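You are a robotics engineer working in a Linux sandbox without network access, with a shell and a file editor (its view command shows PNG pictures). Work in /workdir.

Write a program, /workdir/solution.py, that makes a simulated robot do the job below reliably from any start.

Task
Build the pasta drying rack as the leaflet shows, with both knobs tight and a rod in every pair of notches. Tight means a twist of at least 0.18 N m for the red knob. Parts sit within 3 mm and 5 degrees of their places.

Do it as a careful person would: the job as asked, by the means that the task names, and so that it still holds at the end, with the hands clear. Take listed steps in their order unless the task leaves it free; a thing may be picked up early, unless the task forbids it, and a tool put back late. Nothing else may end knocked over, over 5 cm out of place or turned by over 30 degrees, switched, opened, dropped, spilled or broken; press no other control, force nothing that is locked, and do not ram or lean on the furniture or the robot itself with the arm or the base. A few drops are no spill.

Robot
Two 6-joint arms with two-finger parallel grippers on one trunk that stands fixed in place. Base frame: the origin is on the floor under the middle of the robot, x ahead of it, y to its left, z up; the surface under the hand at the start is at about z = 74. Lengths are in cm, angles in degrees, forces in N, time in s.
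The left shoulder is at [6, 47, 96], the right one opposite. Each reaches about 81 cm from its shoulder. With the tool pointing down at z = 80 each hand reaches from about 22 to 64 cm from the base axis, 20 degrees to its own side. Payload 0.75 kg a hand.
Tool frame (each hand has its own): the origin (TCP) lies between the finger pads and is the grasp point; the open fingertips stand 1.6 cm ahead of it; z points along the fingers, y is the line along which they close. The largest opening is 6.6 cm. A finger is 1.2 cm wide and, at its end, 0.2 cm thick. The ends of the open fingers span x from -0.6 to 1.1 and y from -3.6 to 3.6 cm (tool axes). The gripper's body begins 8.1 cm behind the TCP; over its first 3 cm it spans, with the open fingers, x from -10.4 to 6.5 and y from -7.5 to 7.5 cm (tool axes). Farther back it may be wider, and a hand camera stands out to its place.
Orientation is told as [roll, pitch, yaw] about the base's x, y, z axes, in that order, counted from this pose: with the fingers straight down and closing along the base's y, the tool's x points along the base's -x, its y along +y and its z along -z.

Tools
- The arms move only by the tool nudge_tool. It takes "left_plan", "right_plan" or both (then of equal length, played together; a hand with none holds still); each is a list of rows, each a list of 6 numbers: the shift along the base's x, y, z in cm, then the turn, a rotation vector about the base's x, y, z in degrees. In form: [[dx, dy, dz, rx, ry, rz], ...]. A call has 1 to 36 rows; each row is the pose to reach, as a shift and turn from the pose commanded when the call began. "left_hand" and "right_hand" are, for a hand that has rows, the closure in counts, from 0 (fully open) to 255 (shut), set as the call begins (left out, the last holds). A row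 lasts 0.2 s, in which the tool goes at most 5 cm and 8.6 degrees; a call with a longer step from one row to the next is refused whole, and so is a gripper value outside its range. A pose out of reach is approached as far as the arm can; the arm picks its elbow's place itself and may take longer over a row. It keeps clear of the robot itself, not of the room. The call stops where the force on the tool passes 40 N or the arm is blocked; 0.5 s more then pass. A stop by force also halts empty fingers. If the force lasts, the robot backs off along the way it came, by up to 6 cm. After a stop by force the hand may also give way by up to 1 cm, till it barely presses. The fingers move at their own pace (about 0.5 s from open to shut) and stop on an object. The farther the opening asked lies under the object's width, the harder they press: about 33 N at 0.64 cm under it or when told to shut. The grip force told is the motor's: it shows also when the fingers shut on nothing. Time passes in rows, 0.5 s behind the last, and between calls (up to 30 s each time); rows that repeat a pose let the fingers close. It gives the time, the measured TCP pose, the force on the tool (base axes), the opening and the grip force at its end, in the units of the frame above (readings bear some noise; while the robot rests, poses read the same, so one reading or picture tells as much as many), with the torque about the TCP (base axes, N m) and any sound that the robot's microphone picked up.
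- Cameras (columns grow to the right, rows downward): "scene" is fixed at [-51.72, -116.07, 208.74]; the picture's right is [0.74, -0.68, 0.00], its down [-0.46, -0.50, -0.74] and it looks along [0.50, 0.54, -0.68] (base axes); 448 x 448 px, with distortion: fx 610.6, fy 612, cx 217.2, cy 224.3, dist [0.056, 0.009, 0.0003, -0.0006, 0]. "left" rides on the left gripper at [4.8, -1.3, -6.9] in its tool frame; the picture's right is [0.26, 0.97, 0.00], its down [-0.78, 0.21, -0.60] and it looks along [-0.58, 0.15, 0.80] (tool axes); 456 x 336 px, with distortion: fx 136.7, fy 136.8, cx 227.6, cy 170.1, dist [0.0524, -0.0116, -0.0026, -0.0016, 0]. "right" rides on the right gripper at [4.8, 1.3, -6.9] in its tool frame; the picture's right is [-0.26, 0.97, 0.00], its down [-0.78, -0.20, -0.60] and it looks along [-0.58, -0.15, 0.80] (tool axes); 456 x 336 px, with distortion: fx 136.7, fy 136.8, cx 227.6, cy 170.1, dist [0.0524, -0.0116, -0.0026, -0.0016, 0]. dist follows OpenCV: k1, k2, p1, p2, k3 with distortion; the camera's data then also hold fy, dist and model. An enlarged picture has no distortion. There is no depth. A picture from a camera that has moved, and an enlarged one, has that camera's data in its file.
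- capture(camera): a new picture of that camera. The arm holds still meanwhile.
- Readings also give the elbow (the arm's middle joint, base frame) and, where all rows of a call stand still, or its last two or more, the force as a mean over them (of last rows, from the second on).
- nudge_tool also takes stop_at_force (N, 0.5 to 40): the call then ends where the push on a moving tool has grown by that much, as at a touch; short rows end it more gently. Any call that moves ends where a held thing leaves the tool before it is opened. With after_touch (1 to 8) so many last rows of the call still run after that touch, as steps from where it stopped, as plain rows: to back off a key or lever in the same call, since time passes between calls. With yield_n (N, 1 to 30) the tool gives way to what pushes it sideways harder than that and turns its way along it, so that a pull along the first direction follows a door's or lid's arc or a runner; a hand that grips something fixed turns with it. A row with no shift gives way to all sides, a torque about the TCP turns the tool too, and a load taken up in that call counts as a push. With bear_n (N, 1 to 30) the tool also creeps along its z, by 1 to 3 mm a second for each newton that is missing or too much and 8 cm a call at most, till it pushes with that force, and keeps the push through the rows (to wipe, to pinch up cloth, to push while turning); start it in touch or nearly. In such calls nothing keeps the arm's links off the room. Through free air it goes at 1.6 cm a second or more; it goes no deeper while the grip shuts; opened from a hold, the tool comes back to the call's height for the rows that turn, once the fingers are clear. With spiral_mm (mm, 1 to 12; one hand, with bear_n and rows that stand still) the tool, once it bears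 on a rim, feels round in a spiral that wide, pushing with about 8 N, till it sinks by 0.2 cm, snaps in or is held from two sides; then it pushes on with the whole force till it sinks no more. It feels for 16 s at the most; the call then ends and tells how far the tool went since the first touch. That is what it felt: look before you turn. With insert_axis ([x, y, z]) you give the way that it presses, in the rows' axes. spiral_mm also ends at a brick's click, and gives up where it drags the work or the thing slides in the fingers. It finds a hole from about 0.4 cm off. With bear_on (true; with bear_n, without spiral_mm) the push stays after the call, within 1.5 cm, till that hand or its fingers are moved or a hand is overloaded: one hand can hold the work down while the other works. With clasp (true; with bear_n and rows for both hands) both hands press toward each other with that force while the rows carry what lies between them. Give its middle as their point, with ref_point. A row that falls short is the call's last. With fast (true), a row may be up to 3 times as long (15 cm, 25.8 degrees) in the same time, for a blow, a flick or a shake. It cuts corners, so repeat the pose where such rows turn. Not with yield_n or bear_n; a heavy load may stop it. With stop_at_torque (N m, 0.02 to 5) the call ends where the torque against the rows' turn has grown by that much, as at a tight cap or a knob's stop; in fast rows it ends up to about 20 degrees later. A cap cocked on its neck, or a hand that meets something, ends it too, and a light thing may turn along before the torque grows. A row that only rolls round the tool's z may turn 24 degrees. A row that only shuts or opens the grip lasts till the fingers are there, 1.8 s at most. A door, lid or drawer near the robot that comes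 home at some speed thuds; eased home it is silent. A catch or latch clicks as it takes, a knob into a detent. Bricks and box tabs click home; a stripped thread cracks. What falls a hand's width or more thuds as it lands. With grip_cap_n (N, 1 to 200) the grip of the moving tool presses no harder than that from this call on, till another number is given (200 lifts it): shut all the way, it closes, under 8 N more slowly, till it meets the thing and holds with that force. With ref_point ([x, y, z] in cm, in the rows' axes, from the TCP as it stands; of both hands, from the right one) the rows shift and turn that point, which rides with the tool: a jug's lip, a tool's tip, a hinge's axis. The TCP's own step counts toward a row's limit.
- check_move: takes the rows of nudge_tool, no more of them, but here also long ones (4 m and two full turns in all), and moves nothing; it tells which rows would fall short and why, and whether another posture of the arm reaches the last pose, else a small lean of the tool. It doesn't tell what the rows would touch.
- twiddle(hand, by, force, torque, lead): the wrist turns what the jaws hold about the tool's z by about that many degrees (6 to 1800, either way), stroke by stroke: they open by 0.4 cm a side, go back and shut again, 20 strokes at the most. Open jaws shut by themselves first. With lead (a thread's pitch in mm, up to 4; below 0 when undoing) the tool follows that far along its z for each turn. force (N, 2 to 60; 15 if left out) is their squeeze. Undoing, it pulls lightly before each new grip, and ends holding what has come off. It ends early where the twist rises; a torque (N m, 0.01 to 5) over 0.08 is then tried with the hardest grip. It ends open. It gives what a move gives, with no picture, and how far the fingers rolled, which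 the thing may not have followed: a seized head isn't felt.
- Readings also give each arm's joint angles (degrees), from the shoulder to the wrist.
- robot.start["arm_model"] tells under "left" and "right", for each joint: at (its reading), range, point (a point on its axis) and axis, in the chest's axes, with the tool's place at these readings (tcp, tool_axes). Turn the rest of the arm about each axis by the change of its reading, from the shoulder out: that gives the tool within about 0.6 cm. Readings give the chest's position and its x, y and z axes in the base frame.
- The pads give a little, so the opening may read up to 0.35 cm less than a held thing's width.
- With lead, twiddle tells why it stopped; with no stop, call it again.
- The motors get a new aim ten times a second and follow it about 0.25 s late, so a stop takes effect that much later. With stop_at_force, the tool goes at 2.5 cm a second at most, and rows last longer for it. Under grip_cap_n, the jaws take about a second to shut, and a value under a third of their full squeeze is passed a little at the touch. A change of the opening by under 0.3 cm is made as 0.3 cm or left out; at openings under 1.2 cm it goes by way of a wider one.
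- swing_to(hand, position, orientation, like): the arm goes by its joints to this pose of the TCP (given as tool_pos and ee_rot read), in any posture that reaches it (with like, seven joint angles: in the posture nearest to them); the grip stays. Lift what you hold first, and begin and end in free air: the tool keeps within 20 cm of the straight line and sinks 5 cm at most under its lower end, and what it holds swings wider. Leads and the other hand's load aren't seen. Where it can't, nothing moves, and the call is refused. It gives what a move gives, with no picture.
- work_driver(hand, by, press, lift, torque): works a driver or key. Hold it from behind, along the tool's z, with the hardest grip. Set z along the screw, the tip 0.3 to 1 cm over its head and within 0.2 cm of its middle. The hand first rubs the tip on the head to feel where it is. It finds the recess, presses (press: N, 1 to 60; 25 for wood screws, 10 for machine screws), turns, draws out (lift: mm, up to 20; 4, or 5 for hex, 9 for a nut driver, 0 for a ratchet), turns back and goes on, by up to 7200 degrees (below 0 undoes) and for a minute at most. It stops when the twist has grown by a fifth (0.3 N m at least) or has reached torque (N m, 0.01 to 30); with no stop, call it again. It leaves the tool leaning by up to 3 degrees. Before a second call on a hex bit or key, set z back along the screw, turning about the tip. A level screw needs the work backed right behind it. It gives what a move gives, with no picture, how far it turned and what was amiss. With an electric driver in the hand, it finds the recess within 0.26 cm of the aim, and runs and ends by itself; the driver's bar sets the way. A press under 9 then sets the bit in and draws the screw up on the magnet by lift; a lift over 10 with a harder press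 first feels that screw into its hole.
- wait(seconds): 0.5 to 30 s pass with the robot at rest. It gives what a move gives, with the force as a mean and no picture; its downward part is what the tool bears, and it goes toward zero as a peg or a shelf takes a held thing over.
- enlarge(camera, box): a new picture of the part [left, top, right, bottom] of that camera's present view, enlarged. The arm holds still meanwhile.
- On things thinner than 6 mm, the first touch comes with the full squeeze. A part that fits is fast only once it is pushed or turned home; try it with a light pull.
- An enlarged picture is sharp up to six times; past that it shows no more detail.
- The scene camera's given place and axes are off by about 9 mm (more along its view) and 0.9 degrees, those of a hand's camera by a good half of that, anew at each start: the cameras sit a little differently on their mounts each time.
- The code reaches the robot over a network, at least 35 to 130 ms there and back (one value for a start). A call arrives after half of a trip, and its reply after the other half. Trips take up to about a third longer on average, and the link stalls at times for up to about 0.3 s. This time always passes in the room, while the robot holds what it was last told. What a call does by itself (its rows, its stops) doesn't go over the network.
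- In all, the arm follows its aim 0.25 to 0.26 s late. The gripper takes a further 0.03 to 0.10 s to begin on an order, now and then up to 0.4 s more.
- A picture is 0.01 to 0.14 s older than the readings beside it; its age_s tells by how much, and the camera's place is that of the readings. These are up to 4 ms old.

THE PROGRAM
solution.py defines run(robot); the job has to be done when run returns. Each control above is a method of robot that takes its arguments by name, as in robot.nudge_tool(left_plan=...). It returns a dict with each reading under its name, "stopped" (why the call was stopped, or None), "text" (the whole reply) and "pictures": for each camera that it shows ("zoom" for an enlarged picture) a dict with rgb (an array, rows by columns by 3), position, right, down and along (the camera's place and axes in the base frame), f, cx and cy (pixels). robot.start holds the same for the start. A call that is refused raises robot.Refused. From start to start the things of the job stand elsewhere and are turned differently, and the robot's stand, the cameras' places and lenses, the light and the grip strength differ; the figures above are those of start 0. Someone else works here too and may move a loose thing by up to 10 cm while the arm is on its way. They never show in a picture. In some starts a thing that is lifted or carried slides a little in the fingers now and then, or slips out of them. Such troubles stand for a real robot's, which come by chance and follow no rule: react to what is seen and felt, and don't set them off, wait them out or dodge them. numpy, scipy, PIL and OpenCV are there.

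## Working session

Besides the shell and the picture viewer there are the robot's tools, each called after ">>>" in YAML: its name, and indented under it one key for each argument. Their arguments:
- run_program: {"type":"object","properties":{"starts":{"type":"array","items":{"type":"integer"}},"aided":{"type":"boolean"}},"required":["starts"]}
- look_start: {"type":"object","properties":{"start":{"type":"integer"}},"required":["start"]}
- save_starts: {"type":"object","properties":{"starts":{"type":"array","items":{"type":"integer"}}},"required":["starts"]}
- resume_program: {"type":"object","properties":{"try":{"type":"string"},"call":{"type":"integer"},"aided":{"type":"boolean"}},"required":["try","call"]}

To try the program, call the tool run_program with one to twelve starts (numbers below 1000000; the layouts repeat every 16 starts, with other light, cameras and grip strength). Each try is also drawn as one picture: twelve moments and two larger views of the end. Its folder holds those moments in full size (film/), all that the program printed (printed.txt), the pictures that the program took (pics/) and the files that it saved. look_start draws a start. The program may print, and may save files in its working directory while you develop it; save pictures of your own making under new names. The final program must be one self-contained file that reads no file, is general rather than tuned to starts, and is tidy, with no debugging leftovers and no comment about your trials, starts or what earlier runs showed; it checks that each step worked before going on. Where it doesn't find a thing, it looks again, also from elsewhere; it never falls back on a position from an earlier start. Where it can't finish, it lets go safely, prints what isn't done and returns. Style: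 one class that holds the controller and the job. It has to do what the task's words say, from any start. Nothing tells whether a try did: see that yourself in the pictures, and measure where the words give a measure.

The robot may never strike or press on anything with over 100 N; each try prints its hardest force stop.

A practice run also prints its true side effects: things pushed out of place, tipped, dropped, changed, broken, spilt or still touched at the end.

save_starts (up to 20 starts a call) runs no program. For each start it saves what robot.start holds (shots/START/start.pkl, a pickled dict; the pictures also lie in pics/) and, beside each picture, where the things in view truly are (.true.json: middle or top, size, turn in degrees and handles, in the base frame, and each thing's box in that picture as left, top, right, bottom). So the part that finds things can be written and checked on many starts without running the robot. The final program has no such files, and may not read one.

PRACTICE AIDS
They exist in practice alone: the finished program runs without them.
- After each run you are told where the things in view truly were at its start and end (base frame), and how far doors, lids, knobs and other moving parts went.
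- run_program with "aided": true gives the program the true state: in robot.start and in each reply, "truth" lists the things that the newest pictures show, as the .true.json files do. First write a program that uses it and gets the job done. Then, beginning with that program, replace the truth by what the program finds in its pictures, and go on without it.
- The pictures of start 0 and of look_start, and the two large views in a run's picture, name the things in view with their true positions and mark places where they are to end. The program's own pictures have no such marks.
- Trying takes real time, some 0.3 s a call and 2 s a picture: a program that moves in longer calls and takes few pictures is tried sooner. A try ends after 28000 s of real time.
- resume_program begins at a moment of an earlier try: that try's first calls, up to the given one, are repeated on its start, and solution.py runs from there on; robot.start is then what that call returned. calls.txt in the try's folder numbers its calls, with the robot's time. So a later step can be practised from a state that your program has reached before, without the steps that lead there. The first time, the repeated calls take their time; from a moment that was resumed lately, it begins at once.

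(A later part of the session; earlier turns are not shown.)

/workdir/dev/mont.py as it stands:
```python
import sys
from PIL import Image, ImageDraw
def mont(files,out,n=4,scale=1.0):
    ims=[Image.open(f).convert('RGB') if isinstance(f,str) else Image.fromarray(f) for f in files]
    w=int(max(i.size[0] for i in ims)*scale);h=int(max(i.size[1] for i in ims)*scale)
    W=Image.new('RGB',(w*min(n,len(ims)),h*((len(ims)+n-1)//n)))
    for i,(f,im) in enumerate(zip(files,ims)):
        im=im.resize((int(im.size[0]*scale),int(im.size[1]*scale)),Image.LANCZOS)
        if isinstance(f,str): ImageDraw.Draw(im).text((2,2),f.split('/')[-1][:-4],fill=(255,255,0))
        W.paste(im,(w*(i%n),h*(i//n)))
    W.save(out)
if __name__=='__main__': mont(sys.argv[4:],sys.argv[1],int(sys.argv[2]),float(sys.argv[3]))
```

```bash
cd /workdir; sed -n 340,420p runs/055_start75/log.txt | sed 's/  */ /g' | cut -c1-220
```

```text
[188 238s] drive right 5 1.4s at [ 41.37 -56.55 81.64] miss [ 0.16 -0.03 0.14 0.06 -0.51 0.19] q [-0.03 -0.23 -0.06 0.08 -0.21 -0.27] F [-0.8, -0.3, -5.3] o 2.52
[189 238s] v 62 upright 2 OK q=0.83/0.65 n=135 d [ 0.07 -0.01 -0. 0.01 0.8 -0.11]
[192 245s] drive right 41 6.3s at [ 47.62 -20.18 85.1 ] miss [ 0.05 0.09 -0.04 0.18 -0.21 -0.05] q [ 0.05 0.26 -0.22 -0.13 -0.2 0.31] F [1.6, 1.1, 1.9] o 2.52
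[193 246s] drive right 2 1.0s at [ 45.06 -19.89 85.23] miss [-0.03 -0.1 0.06 0.08 -0.06 0.03] q [-0.07 -0.18 0.29 -0.22 -0.03 0.24] F [4.3, 3.9, -7.5] o 2.52
[194 246s] v 63 upright 2 OK q=0.83/0.50 n=95 d [ 0. 0. 0.03 0.59 -0.01 -0.05]
[194 246s] v 63 base 1 OK q=0.72/0.50 n=74 d [-0.05 -0.01 0.03 -0.05 0.05 0.15]
[194 246s] v 63 tray 1 OK q=0.64/0.22 n=213 d [-0.02 0.04 -0.02 -0.16 0.01 0.06]
[195 247s] drive right 3 1.5s at [ 47.73 -20.17 83.86] miss [ 0.09 0.06 -0.01 -0.1 0.02 0.15] q [-0.09 0.08 -0.18 -0.14 0.14 -0.17] F [-4.2, -4.6, 2.9] o 2.52
[195 247s] settled True [ 0.09 0.05 -0.01 -0.1 0.02 0.15]
[196 247s] v 64 upright 2 OK q=0.84/0.48 n=89 d [ 0. -0.03 0.02 0.19 -0.04 -0.01]
[196 247s] v 64 base 1 OK q=0.76/0.50 n=53 d [-0.01 -0.03 0.05 -0.08 0.02 0.1 ]
[196 247s] v 64 tray 1 OK q=0.73/0.40 n=212 d [ 0.09 -0.03 0.03 -0.26 0.04 0.21]
[197 248s] drive right 1 1.0s at [ 47.75 -20.15 83.35] miss [ 0.01 0.02 0.05 -0.12 -0.1 0.18] q [-0.02 -0.05 0.05 -0.21 -0.03 -0.05] F [-3.2, -4.6, 3.3] o 2.52
[197 248s] settled True [ 0.02 0.01 0.05 -0.12 -0.1 0.18]
[198 249s] drive right 1 1.0s at [ 47.82 -20.15 82.4 ] miss [-0.06 0.01 -0.05 0.1 0.03 -0.28] q [ 0.16 0.1 -0.1 0.44 -0.13 -0.01] F [-3.1, -3.9, 3.4] o 2.52
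[199 250s] drive right 1 1.0s at [ 47.81 -20.13 81.07] miss [-0.05 -0. -0.11 0.03 0.17 -0.18] q [ 0.09 0.12 -0.08 0.33 0.05 -0.04] F [-5.5, -4.8, 6.0] o 2.52
[201 252s] pushed 10 [ 47.95 -20.09 81.06] [-3.5, -2.2, 4.1]
[201 252s] LOWERED upright True [ 0.37 0.02 0.01 0.15 -0.17 -0.5 ] radial [0.36 0.1 ]
[203 255s] drive right 5 1.4s at [ 42.52 -19.48 83.41] miss [-0.2 -0.12 -0.19 -0.12 0.39 -0.14] q [0.16 0.02 0.28 0.36 0.13 0.04] F [3.4, 4.5, -6.0] o 3.61
[204 255s] v 65 base 1 OK q=0.72/0.49 n=81 d [-0.02 -0.03 0.08 -0.06 -0.15 -0.19]
[204 255s] v 65 tray 1 OK q=0.67/0.50 n=253 d [ 0.05 -0.04 -0. 0.18 0.03 0.08]
[204 255s] v 65 upright 2 OK q=0.85/0.50 n=80 d [-0.07 0.05 0.04 -0.02 0.16 -0.26]
[204 255s] v 65 upright 2 OK q=0.86/0.50 n=159 d [-0.01 0.09 -0.03 -0.59 0.13 0.32]
[204 255s] FILLED upright 2 0.07 [ 0.04 0.03 0.03 0.22 0.3 -0.39]
[204 255s] DUMP f03.pkl call 204
[204 255s] FILL bearer
[204 255s] GRASP right bearer 1 4
[207 261s] drive right 35 6.5s at [35.68 -2.71 81.85] miss [-0.08 0.1 -0.04 0.1 0.32 -0.14] q [ 0.01 0.18 -0.25 0.35 0.17 0.02] F [-5.1, -8.6, 1.1] o 4.62
[207 261s] settled True [-0.09 0.1 -0.04 0.1 0.32 -0.14]
[208 261s] v 66 bearer 1 OK q=0.57/0.20 n=107 d [-0.72 -0.63 -0.14 -0.06 0.32 -0.84]
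[209 263s] drive right 2 1.7s at [36.21 -3.18 79.4 ] miss [-0. -0.08 -0.09 -0.29 -0.07 0.13] q [ 0.04 0.09 0.02 -0.25 0.1 0.01] F [0.1, 0.6, 2.7] o 4.62
[209 263s] settled True [-0. -0.09 -0.09 -0.29 -0.07 0.13]
[210 263s] v 67 bearer 1 OK q=0.57/0.09 n=167 d [ 0. -0.02 -0.07 -0.02 0.14 0.13]
[211 265s] drive right 3 2.5s at [36.22 -3.26 75.8 ] miss [ 0.01 0.01 -0. -0.08 0.03 0.1 ] q [ 0. 0.09 -0.18 -0.02 0.17 -0.08] F [1.2, 0.4, 3.4] o 4.62
[211 265s] settled True [ 0.01 0.01 -0. -0.08 0.03 0.1 ]
[212 267s] gripped 2.53
[213 268s] drive right 5 1.4s at [36.22 -3.46 81.29] miss [ 0.02 0.06 0.51 0.65 -0.43 0.08] q [ 0.02 -0.88 0.63 0.02 -0.54 -0.06] F [0.6, 1.3, -4.4] o 2.53
[214 268s] v 68 bearer 1 OK q=0.46/0.15 n=105 d [ 0.09 -0.01 -0.2 -0.16 5.49 -0.01]
[215 273s] drive right 34 5.2s at [ 48.93 -43.35 99.75] miss [ 0.12 0.12 -0.28 0.06 0.6 0.32] q [ 0.1 0.75 -0.55 0.09 0.4 -0.22] F [0.6, -0.5, 2.1] o 2.53
[216 274s] drive right 3 1.2s at [ 48.91 -47.15 99.23] miss [-0.02 -0.07 0.04 0.17 -0.28 -0.01] q [-0.17 -0.26 0.29 0.15 -0.32 -0.18] F [0.8, -0.4, 1.5] o 2.53
[217 274s] v 69 bearer 1 OK q=0.45/0.19 n=100 d [ 0. 0. 0.01 0.15 0.06 -0.04]
[217 274s] v 69 base 1 OK q=0.70/0.50 n=184 d [-0.04 0.22 0.07 0.16 0.06 -0.25]
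[217 274s] v 69 tray 1 OK q=0.86/0.50 n=270 d [ 0.03 0.04 -0.04 0.01 -0.06 -0.15]
[217 274s] v 69 upright 1 OK q=0.79/0.51 n=57 d [-0.01 0.06 -0.07 0.14 -0.05 -0.04]
[218 277s] drive right 3 2.2s at [ 49.13 -43.24 98.88] miss [-0.03 0.04 -0.03 -0.21 0.21 -0.22] q [ 0.13 0.11 -0.11 -0.15 0.22 0.37] F [-4.6, -1.0, -0.7] o 2.53
[218 277s] settled True [-0.04 0.04 -0.02 -0.21 0.21 -0.22]
[219 277s] v 70 bearer 1 BAD q=0.40/0.07 n=94 d [ 0. 0. 0.01 0.04 0.12 -0.02]
[219 277s] rating bearer 1 0.31 [ 49.61 -43.25 96.6 ]
[219 277s] rating bearer 1 0.28 [ 49.39 -43.24 96.78]
[219 277s] rating bearer 1 0.33 [ 49.21 -43.24 97. ]
[219 277s] rating bearer 1 0.34 [ 49.06 -43.23 97.25]
[219 277s] rating bearer 1 0.28 [ 48.96 -43.23 97.52]
[219 277s] rating bearer 1 0.29 [ 48.91 -43.23 97.8 ]
[219 277s] rating bearer 1 0.33 [ 48.91 -43.23 98.09]
[219 277s] rating bearer 1 0.35 [ 48.96 -43.23 98.37]
[219 277s] rating bearer 1 0.26 [ 48.37 -43.2 96.59]
[219 277s] rating bearer 1 0.27 [ 48.12 -43.2 96.73]
[219 277s] rating bearer 1 0.26 [ 47.9 -43.19 96.92]
[219 277s] rating bearer 1 0.26 [ 47.71 -43.18 97.14]
[219 277s] rating bearer 1 0.33 [ 46.08 -43.12 97.52]
[219 277s] rating bearer 1 0.32 [ 45.98 -43.11 97.79]
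[219 277s] rating bearer 1 0.31 [ 45.93 -43.11 98.08]
[219 277s] rating bearer 1 0.3 [ 45.93 -43.11 98.36]
[219 277s] rating bearer 1 0.3 [ 45.97 -43.11 98.65]
[219 277s] rating bearer 1 0.31 [ 46.07 -43.12 98.92]
[219 277s] v 70 bearer 1 OK q=0.53/0.20 n=75 d [ 0.26 0. -1.12 0.04 -2.95 0.18]
[219 277s] v 70 base 1 OK q=0.71/0.45 n=124 d [-0. 0.04 0.05 0.04 0.06 -0.06]
[219 277s] v 70 tray 1 OK q=0.85/0.55 n=431 d [ 0.08 0.01 0. -0.06 0.14 -0.14]
[219 277s] SETBACK RuntimeError('bearer 1 has slid in the fingers') ['assemble', 'fill', 'fit_part', '<genexpr>', 'insert', 'lower_into', 'line_up', 'look_at_seat']
[219 277s] DUMP set219.pkl call 219
[220 286s] drive right 18 9.3s at [ 32.9 -50.2 104.2] miss [ 0.1 -0.1 -0.2 0.3 0.18 0.08] q [-0.4 0.39 0.02 0.28 -0.2 -0.5 ] F [5.4, 0.5, 2.8] o 2.53
[221 288s] drive left 23 2.4s at [ 28.92 12.12 104.18] miss [ 0.08 -0.12 -0.18 0.28 0.32 0.31] q [ 0.05 0.59 -0.47 -0.11 0.29 -0.27] F [-3.7, 6.1, -3.0] o 6.6
[223 290s] drive left 10 1.7s at [ 44.03 12.01 103.97] miss [-0.03 -0.01 0.03 0.02 -0.23 -0.03] q [-0.1 -0.16 0.23 0.19 -0.21 -0.09] F [-7.1, 6.6, -3.3] o 6.6
[225 292s] drive left 22 2.2s at [ 44. 40.03 104.24] miss [ 0. -0.03 -0.24 0.06 0.17 -0.18] q [-0.05 0.16 0.24 -0. -0.24 0.13] F [6.6, -1.6, 2.5] o 6.6
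[227 294s] drive left 10 1.7s at [ 29.16 39.99 104.16] miss [-0.16 0.01 -0.16 -0.07 0.74 -0.03] q [ 0.14 0.18 0.18 -0.27 0.34 0.19] F [5.1, -1.0, 0.8] o 6.6
[229 297s] drive right 34 3.1s at [ 43.97 -9.1 103.52] miss [ 0.03 0.1 0.48 0.49 -0.66 -0.19] q [ 0.12 -0.29 -0.32 -0.22 -0.14 0.31] F [-7.4, -8.1, -3.2] o 2.53
[231 299s] drive right 11 1.7s at [ 29.14 -8.89 104.08] miss [-0.14 -0.11 -0.08 -0.46 0.17 0.04] q [ 0.13 0. 0.15 -0.1 0.33 0.09] F [4.8, 8.2, 0.9] o 2.53
[233 301s] drive right 21 2.1s at [ 29.11 -33.03 104.16] miss [-0.11 0.03 -0.16 0.06 0.47 0.2 ] q [-0.04 0.13 0.2 0.28 0.05 -0.26] F [4.6, 3.6, 2.6] o 2.53
[235 303s] drive right 10 1.8s at [ 43.82 -33. 103.52] miss [ 0.18 -0. 0.48 0.26 -0.97 -0.27] q [-0.01 -0.38 -0.32 -0.19 -0.27 0.31] F [-7.0, -1.2, -3.2] o 2.53
[237 305s] drive right 17 2.1s at [ 44.06 -58.16 104.36] miss [-0.06 0.16 -0.36 0.39 0.52 0.03] q [0.1 0.25 0.31 0.19 0.05 0.06] F [8.1, -2.2, 2.0] o 2.53
[239 306s] drive right 10 1.7s at [ 29.14 -57.94 104.15] miss [-0.14 -0.06 -0.15 -0.03 0.49 -0.08] q [-0.07 0.12 0.19 -0.24 0.12 0.02] F [5.2, -2.3, 1.1] o 2.53
```

```bash
cd /workdir; python3 dev/mont.py /tmp/m1.png 2 1.0 runs/055_start75/v066.jpg runs/055_start75/v067.jpg runs/055_start75/v068.jpg runs/055_start75/v070.jpg; python3 -c "
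from PIL import Image; print(Image.open('/tmp/m1.png').size)"; for s in 59 61 69 70 71 72 73 74 75 76 77 78; do echo -n "$s: "; grep -E 'v +[0-9]+ bearer [12] (OK|BAD)' runs/055_start$s/log.txt | sed 's/.*q=//; s/\/.*//' | head -24 | tr '\n' ' '; echo; done
```

```text
(912, 668)
59: 0.83 0.80 0.86 0.82 0.80 0.81 0.82 0.82 0.82 0.84 0.83 0.84 0.84 0.86 0.81 0.84 0.85 0.85 0.83 0.82 0.85 0.84 0.84 0.83 
61: 0.81 0.79 0.83 0.74 0.79 0.81 0.81 0.80 0.85 0.85 0.86 0.85 0.86 0.84 0.84 0.85 0.82 0.87 0.84 0.87 0.85 0.85 0.83 0.82 
69: 0.80 0.82 0.77 0.79 0.84 0.78 0.77 0.78 0.60 0.79 0.67 0.78 0.01 0.80 0.78 0.77 0.84 0.83 0.70 0.80 0.80 0.84 0.84 0.78 
70: 0.82 0.83 0.86 0.83 0.81 0.85 0.86 0.85 0.75 0.83 0.80 0.86 0.86 0.81 0.80 0.77 0.81 0.87 0.84 0.86 0.87 0.87 0.84 0.83 
71: 0.85 0.86 0.84 0.84 0.84 0.81 0.84 0.84 0.86 0.86 0.84 0.85 0.85 0.86 0.87 0.83 0.86 0.87 0.87 0.87 0.85 0.85 0.87 0.86 
72: 0.82 0.77 0.81 0.81 0.81 0.58 0.83 0.84 0.86 0.84 0.84 0.85 0.85 0.84 0.85 0.85 0.86 0.61 0.86 0.86 0.86 0.84 0.85 0.84 
73: 0.83 0.81 0.83 0.84 0.80 0.79 0.84 0.81 0.67 0.77 0.82 0.81 0.82 0.71 0.66 0.66 0.82 0.82 0.81 0.83 0.84 0.79 0.79 0.85 
74: 0.80 0.82 0.79 0.82 0.83 0.84 0.86 0.85 0.84 0.86 0.84 0.86 0.85 0.85 0.86 0.86 0.81 0.77 0.82 0.82 0.86 0.85 0.73 0.74 
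75: 0.76 0.79 0.81 0.76 0.82 0.72 0.77 0.80 0.72 0.80 0.82 0.57 0.57 0.46 0.45 0.40 0.53 0.77 0.67 0.55 0.59 0.50 0.40 0.57 
76: 0.77 0.84 0.80 0.79 0.82 0.84 0.86 0.84 0.80 0.81 0.81 0.86 0.87 0.77 0.77 0.80 0.83 0.84 0.83 0.83 0.85 0.86 0.81 0.82 
77: 0.81 0.80 0.84 0.82 0.78 0.84 0.77 0.78 0.59 0.82 0.85 0.84 0.84 0.83 0.80 0.73 0.77 0.82 0.79 0.87 0.84 0.84 0.84 0.80 
78: 0.85 0.82 0.82 0.84 0.81 0.84 0.84 0.84 0.86 0.85 0.85 0.85 0.85 0.86 0.86 0.85 0.86 0.86 0.85 0.84 0.81 0.84 0.77 0.83 
```

```bash
cd /workdir; cat src/e_state.py; cat dev/views.py
```

```text
    # ------------------------------------------------------------------ what is known: the Kalman filter

    def add(self, name, kind):
        """A thing with six unknowns: an arm's joint offsets, or else its pose on its parent."""
        size = len(self.cov)
        self.cov = np.pad(self.cov, (0, 6))
        self.things.append(SimpleNamespace(name=name, kind=kind, shape=self.shapes.get(kind), parent=None, pose=np.eye(4),
                                           slot=slice(size, size + 6), seat=None, lost=kind in self.shapes, fallen=False, spot=None))
        return self.things[-1]

    def where(self, thing, view=None):
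        """Pose in the base frame, now or when a picture was taken."""
        if thing is None:
            return np.eye(4)
        if thing.kind == "arm":
            return self.forward(thing.name, (view.joints[thing.name] if view else thing.joints) + thing.bias)
        return self.where(thing.parent, view) @ thing.pose

    def middle(self, part):
        return carry(self.where(part), (part.shape.low + part.shape.high)[None] / 2)[0]

    def relation(self, thing, frame, view=None):
        """Pose of a thing in another's frame, and its derivative by all unknowns."""
        pose, slope = self.where(thing, view), np.zeros((6, len(self.cov)))
        for link, sign in ((thing, 1), (frame, -1)):
            while link:
                if link.kind == "arm":
                    joints = (view.joints[link.name] if view else link.joints) + link.bias
                    slope[:, link.slot] += sign * self.joint_twists(link.name, joints, pose)
                else:
                    slope[:, link.slot] += sign * adjoint(invert(pose) @ self.where(link, view))
                link = link.parent
        return invert(self.where(frame, view)) @ pose, slope

    def loosen(self, thing, shifts, degrees, frame=None):
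        """Allows for a thing having moved, along and about the axes of a frame (or the base's, at its middle)."""
        pose = self.where(thing)
        if frame is None:
            frame = shift(*self.middle(thing)) if thing.shape else pose
        lever = adjoint(invert(pose) @ frame)
        self.cov[thing.slot, thing.slot] += lever @ variance(shifts, degrees) @ lever.T

    def put(self, thing, parent, pose, shifts, degrees):
        """Forgets what was known of a thing's pose and starts from a new one."""
        thing.parent, thing.pose, thing.lost = parent, pose, False
        self.cov[thing.slot] = self.cov[:, thing.slot] = 0
        self.loosen(thing, shifts, degrees, self.where(parent) if thing.shape and parent in self.arms else None)

    def attach(self, thing, parent):
        """From now on the thing rides on another parent; None is the table."""
        change = np.eye(len(self.cov))
        thing.pose, change[thing.slot] = self.relation(thing, parent)
        thing.parent, self.cov = parent, change @ self.cov @ change.T

    def correct(self, thing, frame, seen, information, gradient=0, view=None):
        """Iterated Kalman update from a measured pose of a thing in another's frame."""
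        applied = np.zeros(len(self.cov))
        for _ in range(2):
            pose, slope = self.relation(thing, frame, view)
            spread = self.cov @ slope.T
            gain = spread @ np.linalg.inv(np.eye(6) + information @ slope @ spread)
            step = gain @ (information @ (to_twist(invert(pose) @ seen) + slope @ applied) + gradient) - applied
            applied += step
            for each in self.things:
                if each.kind == "arm":
                    each.bias = each.bias + step[each.slot]
                else:
                    each.pose = each.pose @ to_pose(step[each.slot])
        self.cov = self.cov - gain @ information @ spread.T
        self.cov = (self.cov + self.cov.T) / 2

    # ------------------------------------------------------------------ looking

    def photograph(self, arm, points=None):
        """An enlarged picture of the given points, or else of all that lies ahead of the fingers."""
        low, high = np.array([78, 0]), np.array([378, 220])
        if points is not None:
            pixels = self.project(arm.lens, carry(invert(self.where(arm.camera)), points))
            low, high = np.clip([pixels.min(0) - 8, pixels.max(0) + 8], 0, PICTURE)
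        size = np.clip(((high - low) / PICTURE).max(), 1 / 5, 1) * PICTURE
        corner = np.clip((low + high - size) / 2, 0, PICTURE - size)
        picture = self.call("enlarge", camera=arm.name, box=[int(v) for v in (*corner, *(corner + size))])["pictures"]["zoom"]
        image = cv2.GaussianBlur(picture["rgb"].astype(np.float32), (0, 0), 0.6)
        tints = self.tints(image)
        tints = tints[np.abs(tints - arm.usual_green)[:, :2].max(1) < 0.1]
        if len(tints) > 2000:
            arm.green = np.median(tints, 0)
        return SimpleNamespace(arm=arm, image=image, green=arm.green, focal=picture["f"], size=np.array(image.shape[1::-1]),
                               centre=np.array([picture["cx"], picture["cy"]]),
                               joints={each.name: each.joints for each in self.arms})

    def scene(self, view, things):
        """Shapes of things with their poses in a picture's camera."""
        back = invert(self.where(view.arm.camera, view))
        return [(thing.shape, back @ self.where(thing, view)) for thing in things if thing.shape and not thing.lost]

    def sight(self, view, thing):
        """Fits a thing in a picture near where it is expected; None if it doesn't show there."""
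        guess, slope = self.relation(thing, view.arm.camera, view)
        own = adjoint(shift(*(thing.shape.low + thing.shape.high) / 2))
        noise = own @ variance(0.012, 0.08) @ own.T
        if view.arm not in (thing, thing.parent):
            lever = adjoint(invert(guess) @ invert(view.arm.camera.pose))
            noise += lever @ variance(0.025, 0.08) @ lever.T
        others = self.scene(view, [each for each in self.things if each is not thing])
        fit = self.fit(view, thing.shape, guess, slope @ self.cov @ slope.T + 4 * noise, others)
        if fit:
            damping = np.linalg.inv(np.eye(6) + fit.information @ noise)
            fit.information, fit.gradient = damping @ fit.information, damping @ fit.gradient
        return fit

    def measure(self, view, thing):
        """Updates a thing's pose from a picture. Tells whether it was there, or None if it was out of sight."""
        return self.accept(view, thing, self.sight(view, thing))

    def accept(self, view, thing, fit):
        if fit and fit.quality > 0.42:
            self.correct(thing, view.arm.camera, fit.pose, fit.information, fit.gradient, view)
        return fit and fit.quality > 0.42

    def follow(self, view, moves):
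        """Measures things that may have moved by about so much, or now and then by much more. `moves` are for `loosen`."""
        known, best = self.cov, None
        for scale in (1, 5, 15):
            self.cov = known.copy()
            for thing, shifts, degrees, frame in moves:
                self.loosen(thing, np.multiply(shifts, scale), np.multiply(degrees, scale), frame)
            fits = [self.sight(view, move[0]) for move in moves]
            ratings = [fit.quality + 0.5 * min(fit.weakest, 0.5) for fit in fits if fit]
            rating = sum(ratings) - 0.05 * np.log(scale) * len(ratings) ** 0.5
            if best is None or rating > best[0]:
                best = rating, fits, self.cov
            if min(ratings, default=1) > 0.92:
                break
        self.cov = best[2]
        return [self.accept(view, moves[0][0], best[1][0])] + [self.measure(view, move[0]) for move in moves[1:]]

    def track(self, view, thing, shifts, degrees, frame=None):
        return self.follow(view, [(thing, shifts, degrees, frame)])[0]
from dbg import *
def load_views(d):
    out={}
    with open(f'/workdir/runs/{d}/views.pkl','rb') as f:
        while True:
            try: v=pickle.load(f); out[v[0]]=v
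            except EOFError: return out
def restore(b,rec):
    id,arm,image,green,focal,centre,joints,cov,states=rec
    by={t.name:t for t in b.things}
    for t,(pose,parent,lost,bias,opening) in zip(b.things,states):
        t.pose=pose; t.parent=by.get(parent); t.lost=lost
        if t.kind=='arm': t.bias=bias; t.opening=opening; t.shape=b.finger_shape(opening); t.joints=joints[t.name]
    for a in b.arms: a.load=next((p for p in b.parts if p.parent is a),None)
    b.cov=cov.astype(float)
    v=SimpleNamespace(arm=by[arm],image=image.astype(np.float32),green=green,focal=focal,centre=centre,joints=joints,size=np.array(image.shape[1::-1]),id=id,canvas=np.clip(255*(image/255)**0.8,0,255).astype(np.uint8))
    return v
def rectify(b,v,frame,xr,zr,ppc=100,step=0.5):
    X,Z=np.meshgrid(np.arange(*xr,1/ppc),np.arange(zr[1],zr[0],-1/ppc))
    P=np.stack([X,0*X,Z],-1)
    px=b.project(v,carry(invert(b.where(v.arm.camera,v))@frame,P)).astype(np.float32)
    im=cv2.remap(v.canvas,px,None,cv2.INTER_CUBIC)
    for x in np.arange(np.ceil(xr[0]/step)*step,xr[1],step):
        c=int((x-xr[0])*ppc); im[::4,c]=(0,255,255); cv2.putText(im,f'{x:g}',(c+1,10),0,0.33,(255,255,0))
    for z in np.arange(np.ceil(zr[0]/step)*step,zr[1],step):
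        r=min(int((zr[1]-z)*ppc),len(im)-1); im[r,::4]=(0,255,255); cv2.putText(im,f'{z:g}',(0,r-1),0,0.33,(255,255,0))
    return im[...,::-1]
```

View /tmp/m1.png

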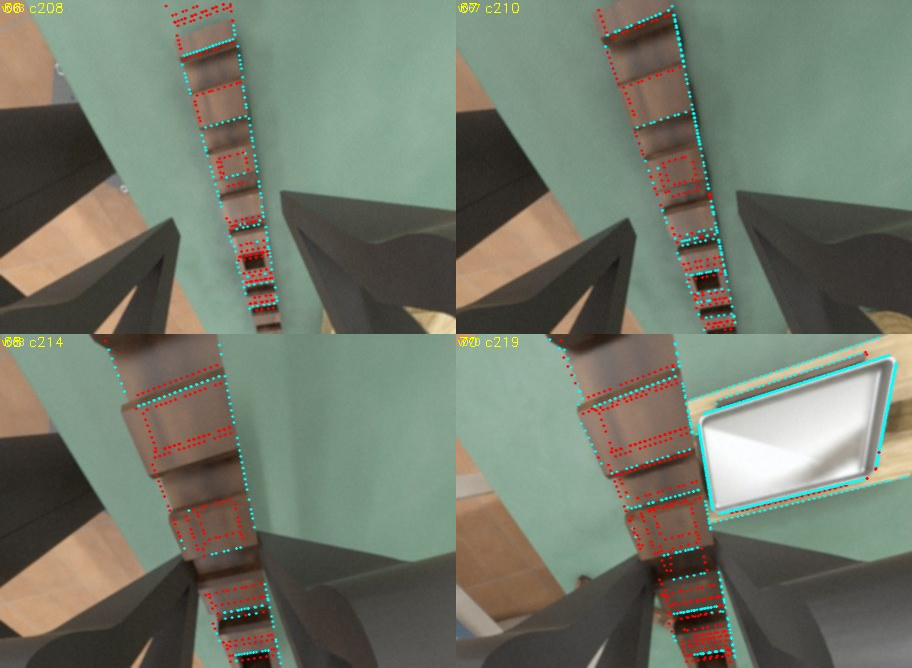

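```bash
cd /workdir; ls -la runs/055_start75/*.pkl | head -30; ls runs/055_start75/pics | head -80 | tr '\n' ' '; ls -la runs/055_start*/views.pkl; cat dev/dbg.py
```

```text
-rw-r--r-- 1 agent agent  1890611 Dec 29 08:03 runs/055_start75/f00.pkl
-rw-r--r-- 1 agent agent  1890623 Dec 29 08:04 runs/055_start75/f01.pkl
-rw-r--r-- 1 agent agent  1890634 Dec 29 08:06 runs/055_start75/f02.pkl
-rw-r--r-- 1 agent agent  1890647 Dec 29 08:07 runs/055_start75/f03.pkl
-rw-r--r-- 1 agent agent  1890666 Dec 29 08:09 runs/055_start75/set219.pkl
-rw-r--r-- 1 agent agent  1890731 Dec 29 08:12 runs/055_start75/set263.pkl
-rw-r--r-- 1 agent agent  1890726 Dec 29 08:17 runs/055_start75/set310.pkl
-rw-r--r-- 1 agent agent  1890727 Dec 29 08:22 runs/055_start75/set357.pkl
-rw-r--r-- 1 agent agent  1890726 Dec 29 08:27 runs/055_start75/set398.pkl
-rw-r--r-- 1 agent agent  1890727 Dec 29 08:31 runs/055_start75/set440.pkl
-rw-r--r-- 1 agent agent  1890703 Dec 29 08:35 runs/055_start75/set477.pkl
-rw-r--r-- 1 agent agent  1890706 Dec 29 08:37 runs/055_start75/set505.pkl
-rw-r--r-- 1 agent agent  1890465 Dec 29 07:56 runs/055_start75/stock.pkl
-rw-r--r-- 1 agent agent  1890729 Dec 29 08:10 runs/055_start75/stock245.pkl
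-rw-r--r-- 1 agent agent  1890727 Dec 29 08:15 runs/055_start75/stock289.pkl
-rw-r--r-- 1 agent agent  1890726 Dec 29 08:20 runs/055_start75/stock336.pkl
-rw-r--r-- 1 agent agent  1890727 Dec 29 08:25 runs/055_start75/stock383.pkl
-rw-r--r-- 1 agent agent  1890726 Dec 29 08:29 runs/055_start75/stock424.pkl
-rw-r--r-- 1 agent agent  1890723 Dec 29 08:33 runs/055_start75/stock466.pkl
-rw-r--r-- 1 agent agent  1890707 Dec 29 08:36 runs/055_start75/stock503.pkl
-rw-r--r-- 1 agent agent 98019660 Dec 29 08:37 runs/055_start75/views.pkl
000_left.json 000_left.png 000_right.json 000_right.png 000_scene.json 000_scene.png 004_zoom.json 004_zoom.png 006_zoom.json 006_zoom.png 009_zoom.json 009_zoom.png 011_zoom.json 011_zoom.png 013_zoom.json 013_zoom.png 016_zoom.json 016_zoom.png 018_zoom.json 018_zoom.png 020_zoom.json 020_zoom.png 023_zoom.json 023_zoom.png 025_zoom.json 025_zoom.png 030_zoom.json 030_zoom.png 033_zoom.json 033_zoom.png 037_zoom.json 037_zoom.png 040_zoom.json 040_zoom.png 046_zoom.json 046_zoom.png 048_zoom.json 048_zoom.png 050_zoom.json 050_zoom.png 055_zoom.json 055_zoom.png 058_zoom.json 058_zoom.png 063_zoom.json 063_zoom.png 066_zoom.json 066_zoom.png 068_zoom.json 068_zoom.png 073_zoom.json 073_zoom.png 075_zoom.json 075_zoom.png 081_zoom.json 081_zoom.png 085_zoom.json 085_zoom.png 087_zoom.json 087_zoom.png 092_zoom.json 092_zoom.png 095_zoom.json 095_zoom.png 100_zoom.json 100_zoom.png 103_zoom.json 103_zoom.png 105_zoom.json 105_zoom.png 110_zoom.json 110_zoom.png 112_zoom.json 112_zoom.png 114_zoom.json 114_zoom.png 116_zoom.json 116_zoom.png 119_zoom.json 119_zoom.png -rw-r--r-- 1 agent agent 100092008 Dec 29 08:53 runs/055_start59/views.pkl
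-rw-r--r-- 1 agent agent  99573522 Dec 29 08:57 runs/055_start61/views.pkl
-rw-r--r-- 1 agent agent  97506221 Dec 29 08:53 runs/055_start69/views.pkl
-rw-r--r-- 1 agent agent  97499134 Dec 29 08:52 runs/055_start70/views.pkl
-rw-r--r-- 1 agent agent 115660400 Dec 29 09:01 runs/055_start71/views.pkl
-rw-r--r-- 1 agent agent 113068620 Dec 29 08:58 runs/055_start72/views.pkl
-rw-r--r-- 1 agent agent 118254899 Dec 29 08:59 runs/055_start73/views.pkl
-rw-r--r-- 1 agent agent  98018507 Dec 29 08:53 runs/055_start74/views.pkl
-rw-r--r-- 1 agent agent  98019660 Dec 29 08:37 runs/055_start75/views.pkl
-rw-r--r-- 1 agent agent  92831928 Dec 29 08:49 runs/055_start76/views.pkl
-rw-r--r-- 1 agent agent 101129385 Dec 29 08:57 runs/055_start77/views.pkl
-rw-r--r-- 1 agent agent  89720442 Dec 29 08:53 runs/055_start78/views.pkl
import os; os.environ['OMP_NUM_THREADS']=os.environ['OPENBLAS_NUM_THREADS']='1'
import sys; sys.path[:0]=['/workdir','/workdir/dev']
from rack import *
import pickle,time,traceback
np.set_printoptions(linewidth=220,suppress=True,precision=2)
cv2.setNumThreads(1)
def tw(t): return np.r_[t[:3],np.degrees(t[3:])]
class Dbg(RackBuilder):
    last=None; n=0; t=0; npic=0; logf=None; cur=None; truth=None
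    def log(s,*a):
        if s.logf is None: s.logf=open('log.txt','a')
        print(f'[{s.n} {s.t:.0f}s]',*a,file=s.logf,flush=True)
    def call(s,tool,**k):
        s.n+=1; r=super().call(tool,**k); s.last=r if 'time' in r else s.last
        if 'time' in r: s.t=r['time']
        if r.get('truth'): s.truth=r['truth']
        extra=[l for l in r['text'].split('\n') if not l.startswith(('left_','right_','chest','time','right joints','left joints','stops so'))] if tool!='enlarge' else []
        if extra: s.log('REPLY',tool,extra)
        return r
    def flush(s):
        if s.cur is not None: cv2.imwrite(f'v{s.cur.id:03d}.jpg',s.cur.canvas[...,::-1],[1,88]); s.cur=None
    def photograph(s,arm,points=None):
        s.flush(); v=super().photograph(arm,points); s.npic+=1; v.id=s.npic; v.canvas=np.clip(255*(v.image/255)**0.8,0,255).astype(np.uint8); s.cur=v
        with open('views.pkl','ab') as fh: pickle.dump((v.id,v.arm.name,v.image.round().astype(np.uint8),v.green,v.focal,v.centre,v.joints,s.cov.astype(np.float32),[(x.pose,x.parent and x.parent.name,x.lost,getattr(x,'bias',None),getattr(x,'opening',None)) for x in s.things]),fh)
        cv2.putText(v.canvas,f'{v.id} c{s.n}',(3,12),0,0.45,(255,255,0)); return v
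    def accept(s,view,thing,f):
        before=s.relation(thing,view.arm.camera,view)[0]; ok=super().accept(view,thing,f)
        if f is not None:
            s.log('  v',view.id,thing.name,'OK' if ok else 'BAD',f'q={f.quality:.2f}/{f.weakest:.2f} n={f.count}','d',tw(to_twist(invert(before)@f.pose)))
            for q,w in zip(s.project(view,carry(f.pose,f.edges.points)),f.weight): cv2.circle(view.canvas,(int(q[0]*8),int(q[1]*8)),6,(0,255,255) if w>0.4 else (255,0,0),-1,cv2.LINE_AA,3)
            if view is not s.cur: s.flush(); s.cur=view
        return ok
    def drive(s,arm,path,*a,**k):
        t=s.t; ok=super().drive(arm,path,*a,**k)
        s.log(' drive',arm.name,len(path),f'{s.t-t:.1f}s','' if ok else 'FAILED','at',s.where(arm)[:3,3],'miss',tw(gap(s.where(arm),s.forward(arm.name,path[-1]))),'q',np.degrees(path[-1]-arm.joints-arm.bias),'F',s.last[arm.name+'_wrist_force'],'o',arm.opening)
        return ok
    def play(s,arm,aims,**k):
        a0=arm.aim; ok=super().play(arm,aims,**k)
        if not ok: s.log('PLAYFAIL from',np.degrees(a0),'at',np.degrees(arm.joints),'to',np.degrees(aims[-1]))
        return ok
    def start_thread(s,seat):
        ok=super().start_thread(seat); s.log('THREAD',ok,tw(gap(s.target(seat),s.where(s.right.load)))); return ok
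    def roll(s,arm,*a,**k):
        ok=super().roll(arm,*a,**k); s.log(' rolled',ok,round(np.degrees(arm.joints[5])),'twist',round(arm.twist,2),'o',arm.opening,'z',round(s.where(arm)[2,3],2)); return ok
    def regrip(s,seat,a):
        h=super().regrip(seat,a); s.log(' regrip',round(h,2),s.angle(seat) if s.truth else ''); return h
    def angle(b,seat):
        p=b.middle(seat.part); out=[]
        for name in ('red knob','notched bearer'):
            c=[t for t in b.truth if t['name']==name and np.hypot(*(np.array(t['centre'])-p)[:2])<2 and t['centre'][2]>90]
            out.append(c[0]['yaw'] if c else np.nan)
        return 'ANGLE %g'%((out[0]-out[1])%360)
    def lower_into(s,seat):
        ok=super().lower_into(seat); d=(s.target(seat)-s.where(s.right.camera))[:2,3]; d/=np.linalg.norm(d)
        e=(carry(s.where(s.right.load),np.array([FITTING[seat.kind].tip]))-carry(s.target(seat),np.array([FITTING[seat.kind].tip])))[0]
        s.log('LOWERED',seat.kind,ok,tw(gap(s.target(seat),s.where(s.right.load))),'radial',np.array([e[:2]@d,e[1]*d[0]-e[0]*d[1]])); return ok
    def settle(s,arm,goal,point=FINGERTIP,*a,**k):
        ok=super().settle(arm,goal,point,*a,**k); s.log(' settled',ok,tw(gap(s.where(arm)@shift(*point),goal@shift(*point)))); return ok
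    def push(s,arm,point,force):
        super().push(arm,point,force); s.log(' pushed',force,s.where(arm)[:3,3],s.last[arm.name+'_wrist_force'])
    def fill(s,seat):
        s.log('FILL',seat.kind); super().fill(seat); s.log('FILLED',seat.part.name,f'{s.misfit(seat):.2f}',tw(gap(s.target(seat),s.where(seat.part)))); s.dump(f'f{sum(x.part is not None for x in s.seats):02d}.pkl')
    def close_on(s,arm,part,index):
        s.log('GRASP',arm.name,part.name,index); super().close_on(arm,part,index); s.log(' gripped',arm.opening)
    def lay_down(s,arm,pose,j):
        s.log('LAY',arm.name,arm.load.name,pose[:3,3]); super().lay_down(arm,pose,j)
    def slide_base(s,site):
        s.log('SLIDE',tw(to_twist(site))); super().slide_base(site); s.log('SLID',tw(gap(site,s.where(s.base))))
    def prepare_site(s):
        super().prepare_site(); s.dump('f00.pkl')
    def attempt(s,*steps):
        try:
            for st in steps: st()
            return True
        except (RuntimeError,ValueError,s.robot.Refused) as e:
            s.log('SETBACK',repr(e),[f.name for f in traceback.extract_tb(e.__traceback__) if 'rack' in f.filename]); s.dump(f'set{s.n}.pkl'); s.nset=getattr(s,'nset',0)+1
            if s.nset<5: print(s.n,e)
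            return False
    def inspect(s):
        s.log('INSPECT'); super().inspect()
        for x in s.seats:
            if x.part: s.log(' seat',x.part.name,f'{s.misfit(x):.2f}','own',tw(gap(s.target(x),s.where(x.part)))[:3],'base',tw(to_twist(invert(s.where(s.base)@x.pose)@s.where(x.part))))
        s.log('INSPECTED',sum(x.done for x in s.seats),'lost',[p.name for p in s.parts if p.lost])
    def wring(s,f):
        t=super().wring(f); s.log('WRUNG',t,round(f,2),'twist',round(s.right.twist,2),'o',s.right.opening,'grip',s.last['right_grip_force']); return t
    def take_stock(s,views):
        first=s.table is None; super().take_stock(views); s.report(); s.dump('stock.pkl' if first else f'stock{s.n}.pkl')
    def rating(s,part,views):
        r=super().rating(part,views)
        if r>0.25: s.log('  rating',part.name,round(r,2),s.middle(part))
        return r
    def report(s):
        for a in s.arms: s.log(a.name,'bias',np.degrees(a.bias),'sd',np.degrees(np.sqrt(np.diag(s.cov)[a.slot])),'cam',a.camera.pose[:3,3])
        for p in s.parts:
            W=s.where(p); ax=W[:3,2 if p.kind in('rod','upright') else 0]
            s.log(p.name,'LOST' if p.lost else '',s.middle(p),round(np.degrees(np.arctan2(ax[1],ax[0])),1),'on',p.parent and p.parent.name)
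    def dump(s,name,**extra):
        d={k:v for k,v in s.__dict__.items() if k not in('robot','logf','cur','shapes','grasps','last','lastfit')}; d['extra']=extra
        pickle.dump(d,open(name,'wb')); s.log('DUMP',name,'call',s.n)
    @classmethod
    def load(c,name,robot=None):
        s=c.__new__(c); s.__dict__.update(pickle.load(open(name,'rb'))); s.robot=robot; s.shapes=s.part_shapes(); s.grasps=s.part_grasps()
        if not hasattr(s,'seats'): s.base=s.parts[0]; s.seats=s.rack_seats(); s.reserved=np.zeros(MAP_X.shape,bool)
        old=s.seats; s.seats=s.rack_seats()
        for a,c in zip(old,s.seats):
            c.part=a.part; c.done=getattr(a,'done',a.part is not None)
            if a.part: a.part.seat=c
        for p in s.parts: p.shape=s.shapes[p.kind]; p.fallen=getattr(p,'fallen',False); p.spot=getattr(p,'spot',None)
        s.stalls=getattr(s,'stalls',0)
        for a in s.arms: a.gripping=getattr(a,'gripping',False); a.usual_green=getattr(a,'usual_green',a.green)
        if robot: s.last=robot.start; s.note(robot.start)
        return s
    def scene_shot(s,name,p,half=37):
        if not hasattr(s,'scam'): s.scam={k:v for k,v in s.call('capture',camera='scene')['pictures']['scene'].items() if k!='rgb'}
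        c=s.scam; d=p-np.array(c['position']); z=d@c['along']; u=c['cx']+c['f']*(d@c['right'])/z; v=c['cy']+c['f']*(d@c['down'])/z
        im=s.call('enlarge',camera='scene',box=[int(u-half),int(v-half),int(u+half),int(v+half)])['pictures']['zoom']['rgb']; cv2.imwrite(f's_{name}.png',im[...,::-1])
    def st(s,t,seat,part): s.log(t,tw(gap(s.target(seat),s.where(part))),'F',s.last['right_wrist_force'],'M',s.last['right_moment'],'q6',round(np.degrees(s.right.joints[5]),1),'o',s.right.opening)
    def slip_in(s,seat):
        s.log('SLIP'); g=s.glide
        def glide(arm,goal,*a,**k):
            ok=g(arm,goal,*a,**k)
            sides=np.sign(invert(arm.load.pose)[:2,3]); e=to_twist(invert(s.target(seat)@shift(*sides*(9,5)))@s.where(arm.load)@shift(*sides*(9,5)))
            s.log('CORNER short',-e[:2]*sides,'h %.2f'%e[2],'rot',np.degrees(e[3:])); return ok
        s.glide=glide
        try: super().slip_in(seat)
        finally: del s.glide
    def misfit(s,seat):
        if seat.kind=='tray': s.log('TRAY',tw(to_twist(invert(s.target(seat))@s.where(seat.part))),'h',carry(invert(s.target(seat))@s.where(seat.part),np.array(MARKS['tray']))[:,2])
        return super().misfit(seat)
def auto(robot,pattern):
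    import glob
    q=np.radians(np.delete(robot.start['right_joint angles'],2))
    def d(f):
        x=pickle.load(open(f,'rb')); return np.abs(x['right'].joints-q).max()+0.001*abs(x['t']-robot.start['time'])
    f=min(glob.glob('/workdir/runs/'+pattern),key=d); assert d(f)<0.03,'no matching state'
    return Dbg.load(f,robot)
```

```bash
cd /workdir; cat src/h_survey.py
```

```text
    # ------------------------------------------------------------------ finding the parts

    def top_view(self, views):
        """The table from above: how much each cell looks like each material, and which cells were seen."""
        cells = np.stack([MAP_X, MAP_Y, np.full_like(MAP_X, TABLE_Z + 1.3)], -1)
        layers, total = np.zeros(MAP_X.shape + (7,), np.float32), np.full(MAP_X.shape, 1e-9, np.float32)
        for view in views:
            raised = [t for t in self.things if t.shape and (t.kind == "arm" or self.middle(t)[2] > TABLE_Z + 8)]
            rows, columns = np.mgrid[:view.size[1]:4, :view.size[0]:4]
            depth = self.cast(self.scene(view, raised), self.rays(view, np.c_[columns.ravel(), rows.ravel()]))[0]
            clear = cv2.erode((depth > 500).reshape(rows.shape).astype(np.float32), np.ones((5, 5)), borderValue=0)
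            camera = self.where(view.arm.camera, view)
            pixels = self.project(view, carry(invert(camera), cells)).astype(np.float32)
            sight = cells - camera[:3, 3]
            weight = cv2.remap(clear, pixels / 4, None, cv2.INTER_LINEAR) * (sight[..., 2] ** 2 / (sight ** 2).sum(-1)) ** 6
            seen = weight > 1e-5
            colours = cv2.remap(view.image, pixels, None, cv2.INTER_LINEAR)[seen]
            layers[seen] += weight[seen, None] * self.likeness(colours, view.green)
            total[seen] += weight[seen]
        return layers / total[..., None]

    @staticmethod
    def distances(mask):
        """How far each map cell lies from a mask."""
        return cv2.distanceTransform((~mask).astype(np.uint8), cv2.DIST_L2, 5) * CELL

    def grown(self, mask, distance):
        """A map mask grown by a distance, or shrunk by a negative one."""
        return self.distances(~mask) > -distance if distance < 0 else self.distances(mask) <= distance

    def covered(self, parts, margin):
        """The map cells that lie under parts."""
        return self.under([(part.kind, self.where(part)) for part in parts], margin)

    def under(self, hulls, margin):
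        mask = np.zeros(MAP_X.shape, bool)
        for kind, pose in hulls:
            middle = carry(pose, np.mean(HULLS[kind][:2], 0)[None])[0]
            cells = np.stack([MAP_X, MAP_Y, np.full_like(MAP_X, middle[2])], -1)
            near = np.hypot(MAP_X - middle[0], MAP_Y - middle[1]) < 17 + margin
            mask[near] |= self.to_hull(kind, pose, cells[near]) <= margin
        return mask

    def map_table(self, layers):
        """Maps the table top and the leaflet that stands on it."""
        green = self.grown(self.grown(layers[..., GREEN] > 0.6, -1), 1)
        labels, sizes = cv2.connectedComponentsWithStats(self.grown(green, 1.5).astype(np.uint8))[1:3]
        outline = cv2.convexHull(cv2.findNonZero((green & (labels == 1 + sizes[1:, 4].argmax())).astype(np.uint8)))
        table = cv2.fillConvexPoly(np.zeros(MAP_X.shape, np.uint8), outline, 1).astype(bool)
        foreign = cv2.blur(layers[..., GREEN], (9, 9)) < 0.3
        leaflet = self.grown(self.grown(foreign & (MAP_X > 45) & self.grown(table, 3), -8), 9.5)
        self.table, self.to_leaflet = table & ~leaflet, self.distances(leaflet)

    def map_rest(self, layers):
        """Maps the walnut rest that the rods lie on."""
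        found = [part for part in self.parts if not part.lost and part.parent not in self.arms]
        known = self.covered([part for part in found if part.kind != "rod"], 1.5)
        near = self.covered([part for part in found if part.kind == "rod" and not part.seat], 7) | (self.to_rest < 1)
        rest = (layers[..., WALNUT] > 0.5) & self.grown(self.table, -2) & near & ~known
        self.to_rest = self.distances(self.grown(self.grown(rest, 1.2), -1.2))

    @staticmethod
    def spots(layer, half_length, half_width):
        """Yields the poses at which a rectangle stands out in a map layer, best first."""
        size = int((half_length + 2.5) / CELL)
        x, y = np.mgrid[-size:size + 1, -size:size + 1] * CELL
        angles = np.radians(np.arange(0, 180, 2.5 if half_width < 1 else 5 if half_length > half_width else 180))
        scores = []
        for angle in angles:
            edge = np.maximum(np.abs(x * np.cos(angle) + y * np.sin(angle)) - half_length,
                              np.abs(y * np.cos(angle) - x * np.sin(angle)) - half_width)
            inside, ring = ramp(edge, 0.15, -0.15), ramp(edge, 0.15, 0.5) * ramp(edge, 1.6, 1.3)
            scores.append(cv2.filter2D(layer, -1, inside / inside.sum() - 0.8 * ring / ring.sum(), borderType=cv2.BORDER_CONSTANT))
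        angle, score = angles[np.argmax(scores, 0)], np.max(scores, 0)
        while score.max() > 0.22:
            cell = np.unravel_index(score.argmax(), score.shape)
            pose = shift(MAP_X[cell], MAP_Y[cell], TABLE_Z) @ turn("z", angle[cell])
            yield pose
            along, across = np.abs(np.stack([MAP_X - MAP_X[cell], MAP_Y - MAP_Y[cell]], -1) @ pose[:2, :2]).transpose(2, 0, 1)
            score[(along < half_length + 2) & (across < half_width + 1.2)] = 0

    def recognise(self, part, poses, views, shifts, degrees, parent=None):
        """Takes the one of several poses that fits the pictures best. Tells whether any fits."""
        ratings = []
        for pose in poses:
            self.put(part, parent, pose, shifts, degrees)
            ratings.append(self.rating(part, views))
        self.put(part, parent, poses[int(np.argmax(ratings))], shifts, degrees)
        return max(ratings) > 0.33 and any([self.measure(view, part) for view in self.best_views(part, views)])

    def rating(self, part, views):
        """How well a part fits pictures near where it is thought to be, from 0 to about 0.7."""
        fits = [fit for fit in (self.sight(view, part) for view in self.best_views(part, views)) if fit]
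        return sum((0.6 * fit.quality + 0.4 * fit.weakest) * fit.count for fit in fits) / (10 + sum(fit.count for fit in fits))

    def best_views(self, part, views):
        """The three pictures that show a part best."""
        point = self.middle(part)

        def badness(view):
            camera = self.where(view.arm.camera, view)
            pixel = self.project(view, carry(invert(camera), point[None]))[0]
            outside = (np.abs(pixel / view.size - (0.5, 0.35)) - (0.35, 0.25)).clip(0).sum()
            return np.linalg.norm(point - camera[:3, 3]) + 100 * outside
        return sorted(views, key=badness)[:3]

    def identify(self, part, spot, views):
        """Finds out how a part lies at a spot of the table, or leaves it lost as it was."""
        pose, ways = part.pose, LYING[part.kind][3] + (TUMBLED.get(part.kind, []) if part.fallen else [])
        if part.kind == "rod" or part.fallen:
            spread = (0.7, 0.7, 0.6), (2, 2, 10) if part.kind == "knob" else 2
        else:
            spread = (1.0, 1.0, 0.01), (0.03, 0.03, 3)
        if not self.recognise(part, [spot @ way for way in ways], views, *spread):
            part.pose, part.lost = pose, True
        part.spot = spot

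    def detect(self, kind, views, layers):
        """Looks for the lost parts of a kind in the top view."""
        material, half_length, half_width, _ = LYING[kind]
        missing = [part for part in self.parts if part.lost and part.kind == kind]
        if not missing:
            return
        others = [part for part in self.parts if not part.lost and self.middle(part)[2] < TABLE_Z + 8]
        layer = layers[..., material] * self.grown(self.table, -1)
        layer *= ~self.covered([part for part in others if LYING[part.kind][0] == material], 0.5)
        if kind == "bearer":
            layer *= (self.to_rest > 1) * ~self.covered([part for part in others if part.kind == "rod"], 0.5)
        for spot in islice(self.spots(layer, half_length, half_width), len(missing) + 3):
            self.identify(missing[0], spot, views)
            missing = [part for part in missing if part.lost]
            if not missing:
                break

    def look_over(self, point, distance, yaw=0, arms=None):
        """A picture of the surroundings of a point, from a free place above it."""
        yaws, lean, back = np.mgrid[-90:91:30, 0:61:15, 0:13:4].reshape(3, -1)
        for arm in arms or self.arms:
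            heading = np.degrees(np.arctan2(*(point - SHOULDER[arm.name])[1::-1]))
            poses = upright_tool(*point, heading + yaws, lean) @ shift(-3, 0, -distance - back)
            joints, cost = self.rate(arm, [poses, poses @ shift(z=3)], MAX_OPENING, self.obstacles(), True)
            if np.isfinite(cost).any():
                self.withdraw(self.other(arm))
                best = np.argmin(cost + lean / 20 + back / 4 + np.abs(yaws - yaw) / 45)
                self.travel(arm, joints[0, best], None if arm.load else MAX_OPENING)
                return self.photograph(arm)
        raise RuntimeError("no hand can look there")

    def calibrate(self, arm, views):
        """Finds how a camera sits on its mount from the outline of the fingers, starting with the best of many fits."""
        given, fits = arm.camera.pose, []
        for arm.camera.pose in shift(0, np.array([-0.5, 0, 0.5]), 0) @ given:
            fits += [(view, self.sight(view, arm)) for view in views]
        arm.camera.pose = given
        best, fit = max(fits, key=lambda pair: pair[1].quality + pair[1].weakest if pair[1] else 0)
        self.accept(best, arm, fit)
        for view in views:
            if view is not best:
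                self.measure(view, arm)

    def survey(self, offset=0.0):
        """Pictures of the whole table, each arm over its own half."""
        views = []
        for arm, ys in ((self.left, (12, 40)), (self.right, (-58, -33, -9))):
            stops = [(x, y) for i, y in enumerate(ys) for x in ((29, 44), (44, 29))[i % 2]]
            for x, y in stops if arm is self.left else stops[::-1]:
                self.go(arm, upright_tool(x - offset, y + offset, 104, lean=x - 31), None if arm.load else MAX_OPENING)
                views.append(self.photograph(arm))
            if self.table is None:
                self.calibrate(arm, views[-len(stops):])
        return views

    def find_base(self, views):
        """Finds the base anew, with whatever stands on it, since a move along its edges hardly shows nearby."""
        base, layers = self.base, self.top_view(views)
        layer = (layers[..., PINE] + layers[..., STEEL] * self.seats[0].done) * self.grown(self.table, -1)
        spots = [spot @ spin("z", 180 * (spot[:2, 0] @ base.pose[:2, 0] < 0))
                 for spot in islice(self.spots(layer, *LYING["base"][1:3]), 2)]
        pose = base.pose
        if not self.recognise(base, [pose, *spots], views, (1.0, 1.0, 0.01), (0.03, 0.03, 3)):
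            base.pose, base.lost = pose, True
            raise RuntimeError("the base is not in sight")

    def take_stock(self, views):
        """Checks the loose parts against the pictures of a survey, and finds those that are lost."""
        if self.table is None:
            self.map_table(self.top_view(views))
            self.find_base(views)
            for view in views:
                self.measure(view, self.base)
            self.map_table(self.top_view(views))
        for part in self.parts[1:]:
            if not part.lost and not part.seat and part.parent not in self.arms:
                self.loosen(part, (0.1, 0.1, 0.002), (0.03, 0.03, 0.5))
                part.lost = self.rating(part, views) < 0.5
        layers = self.top_view(views)
        for kind in ("upright", "rod", "tray", "knob", "bearer"):
            self.detect(kind, views, layers)
        for part in self.parts:
            if not part.lost:
                self.keep_above_table(part)
        self.map_rest(self.top_view(views))
```

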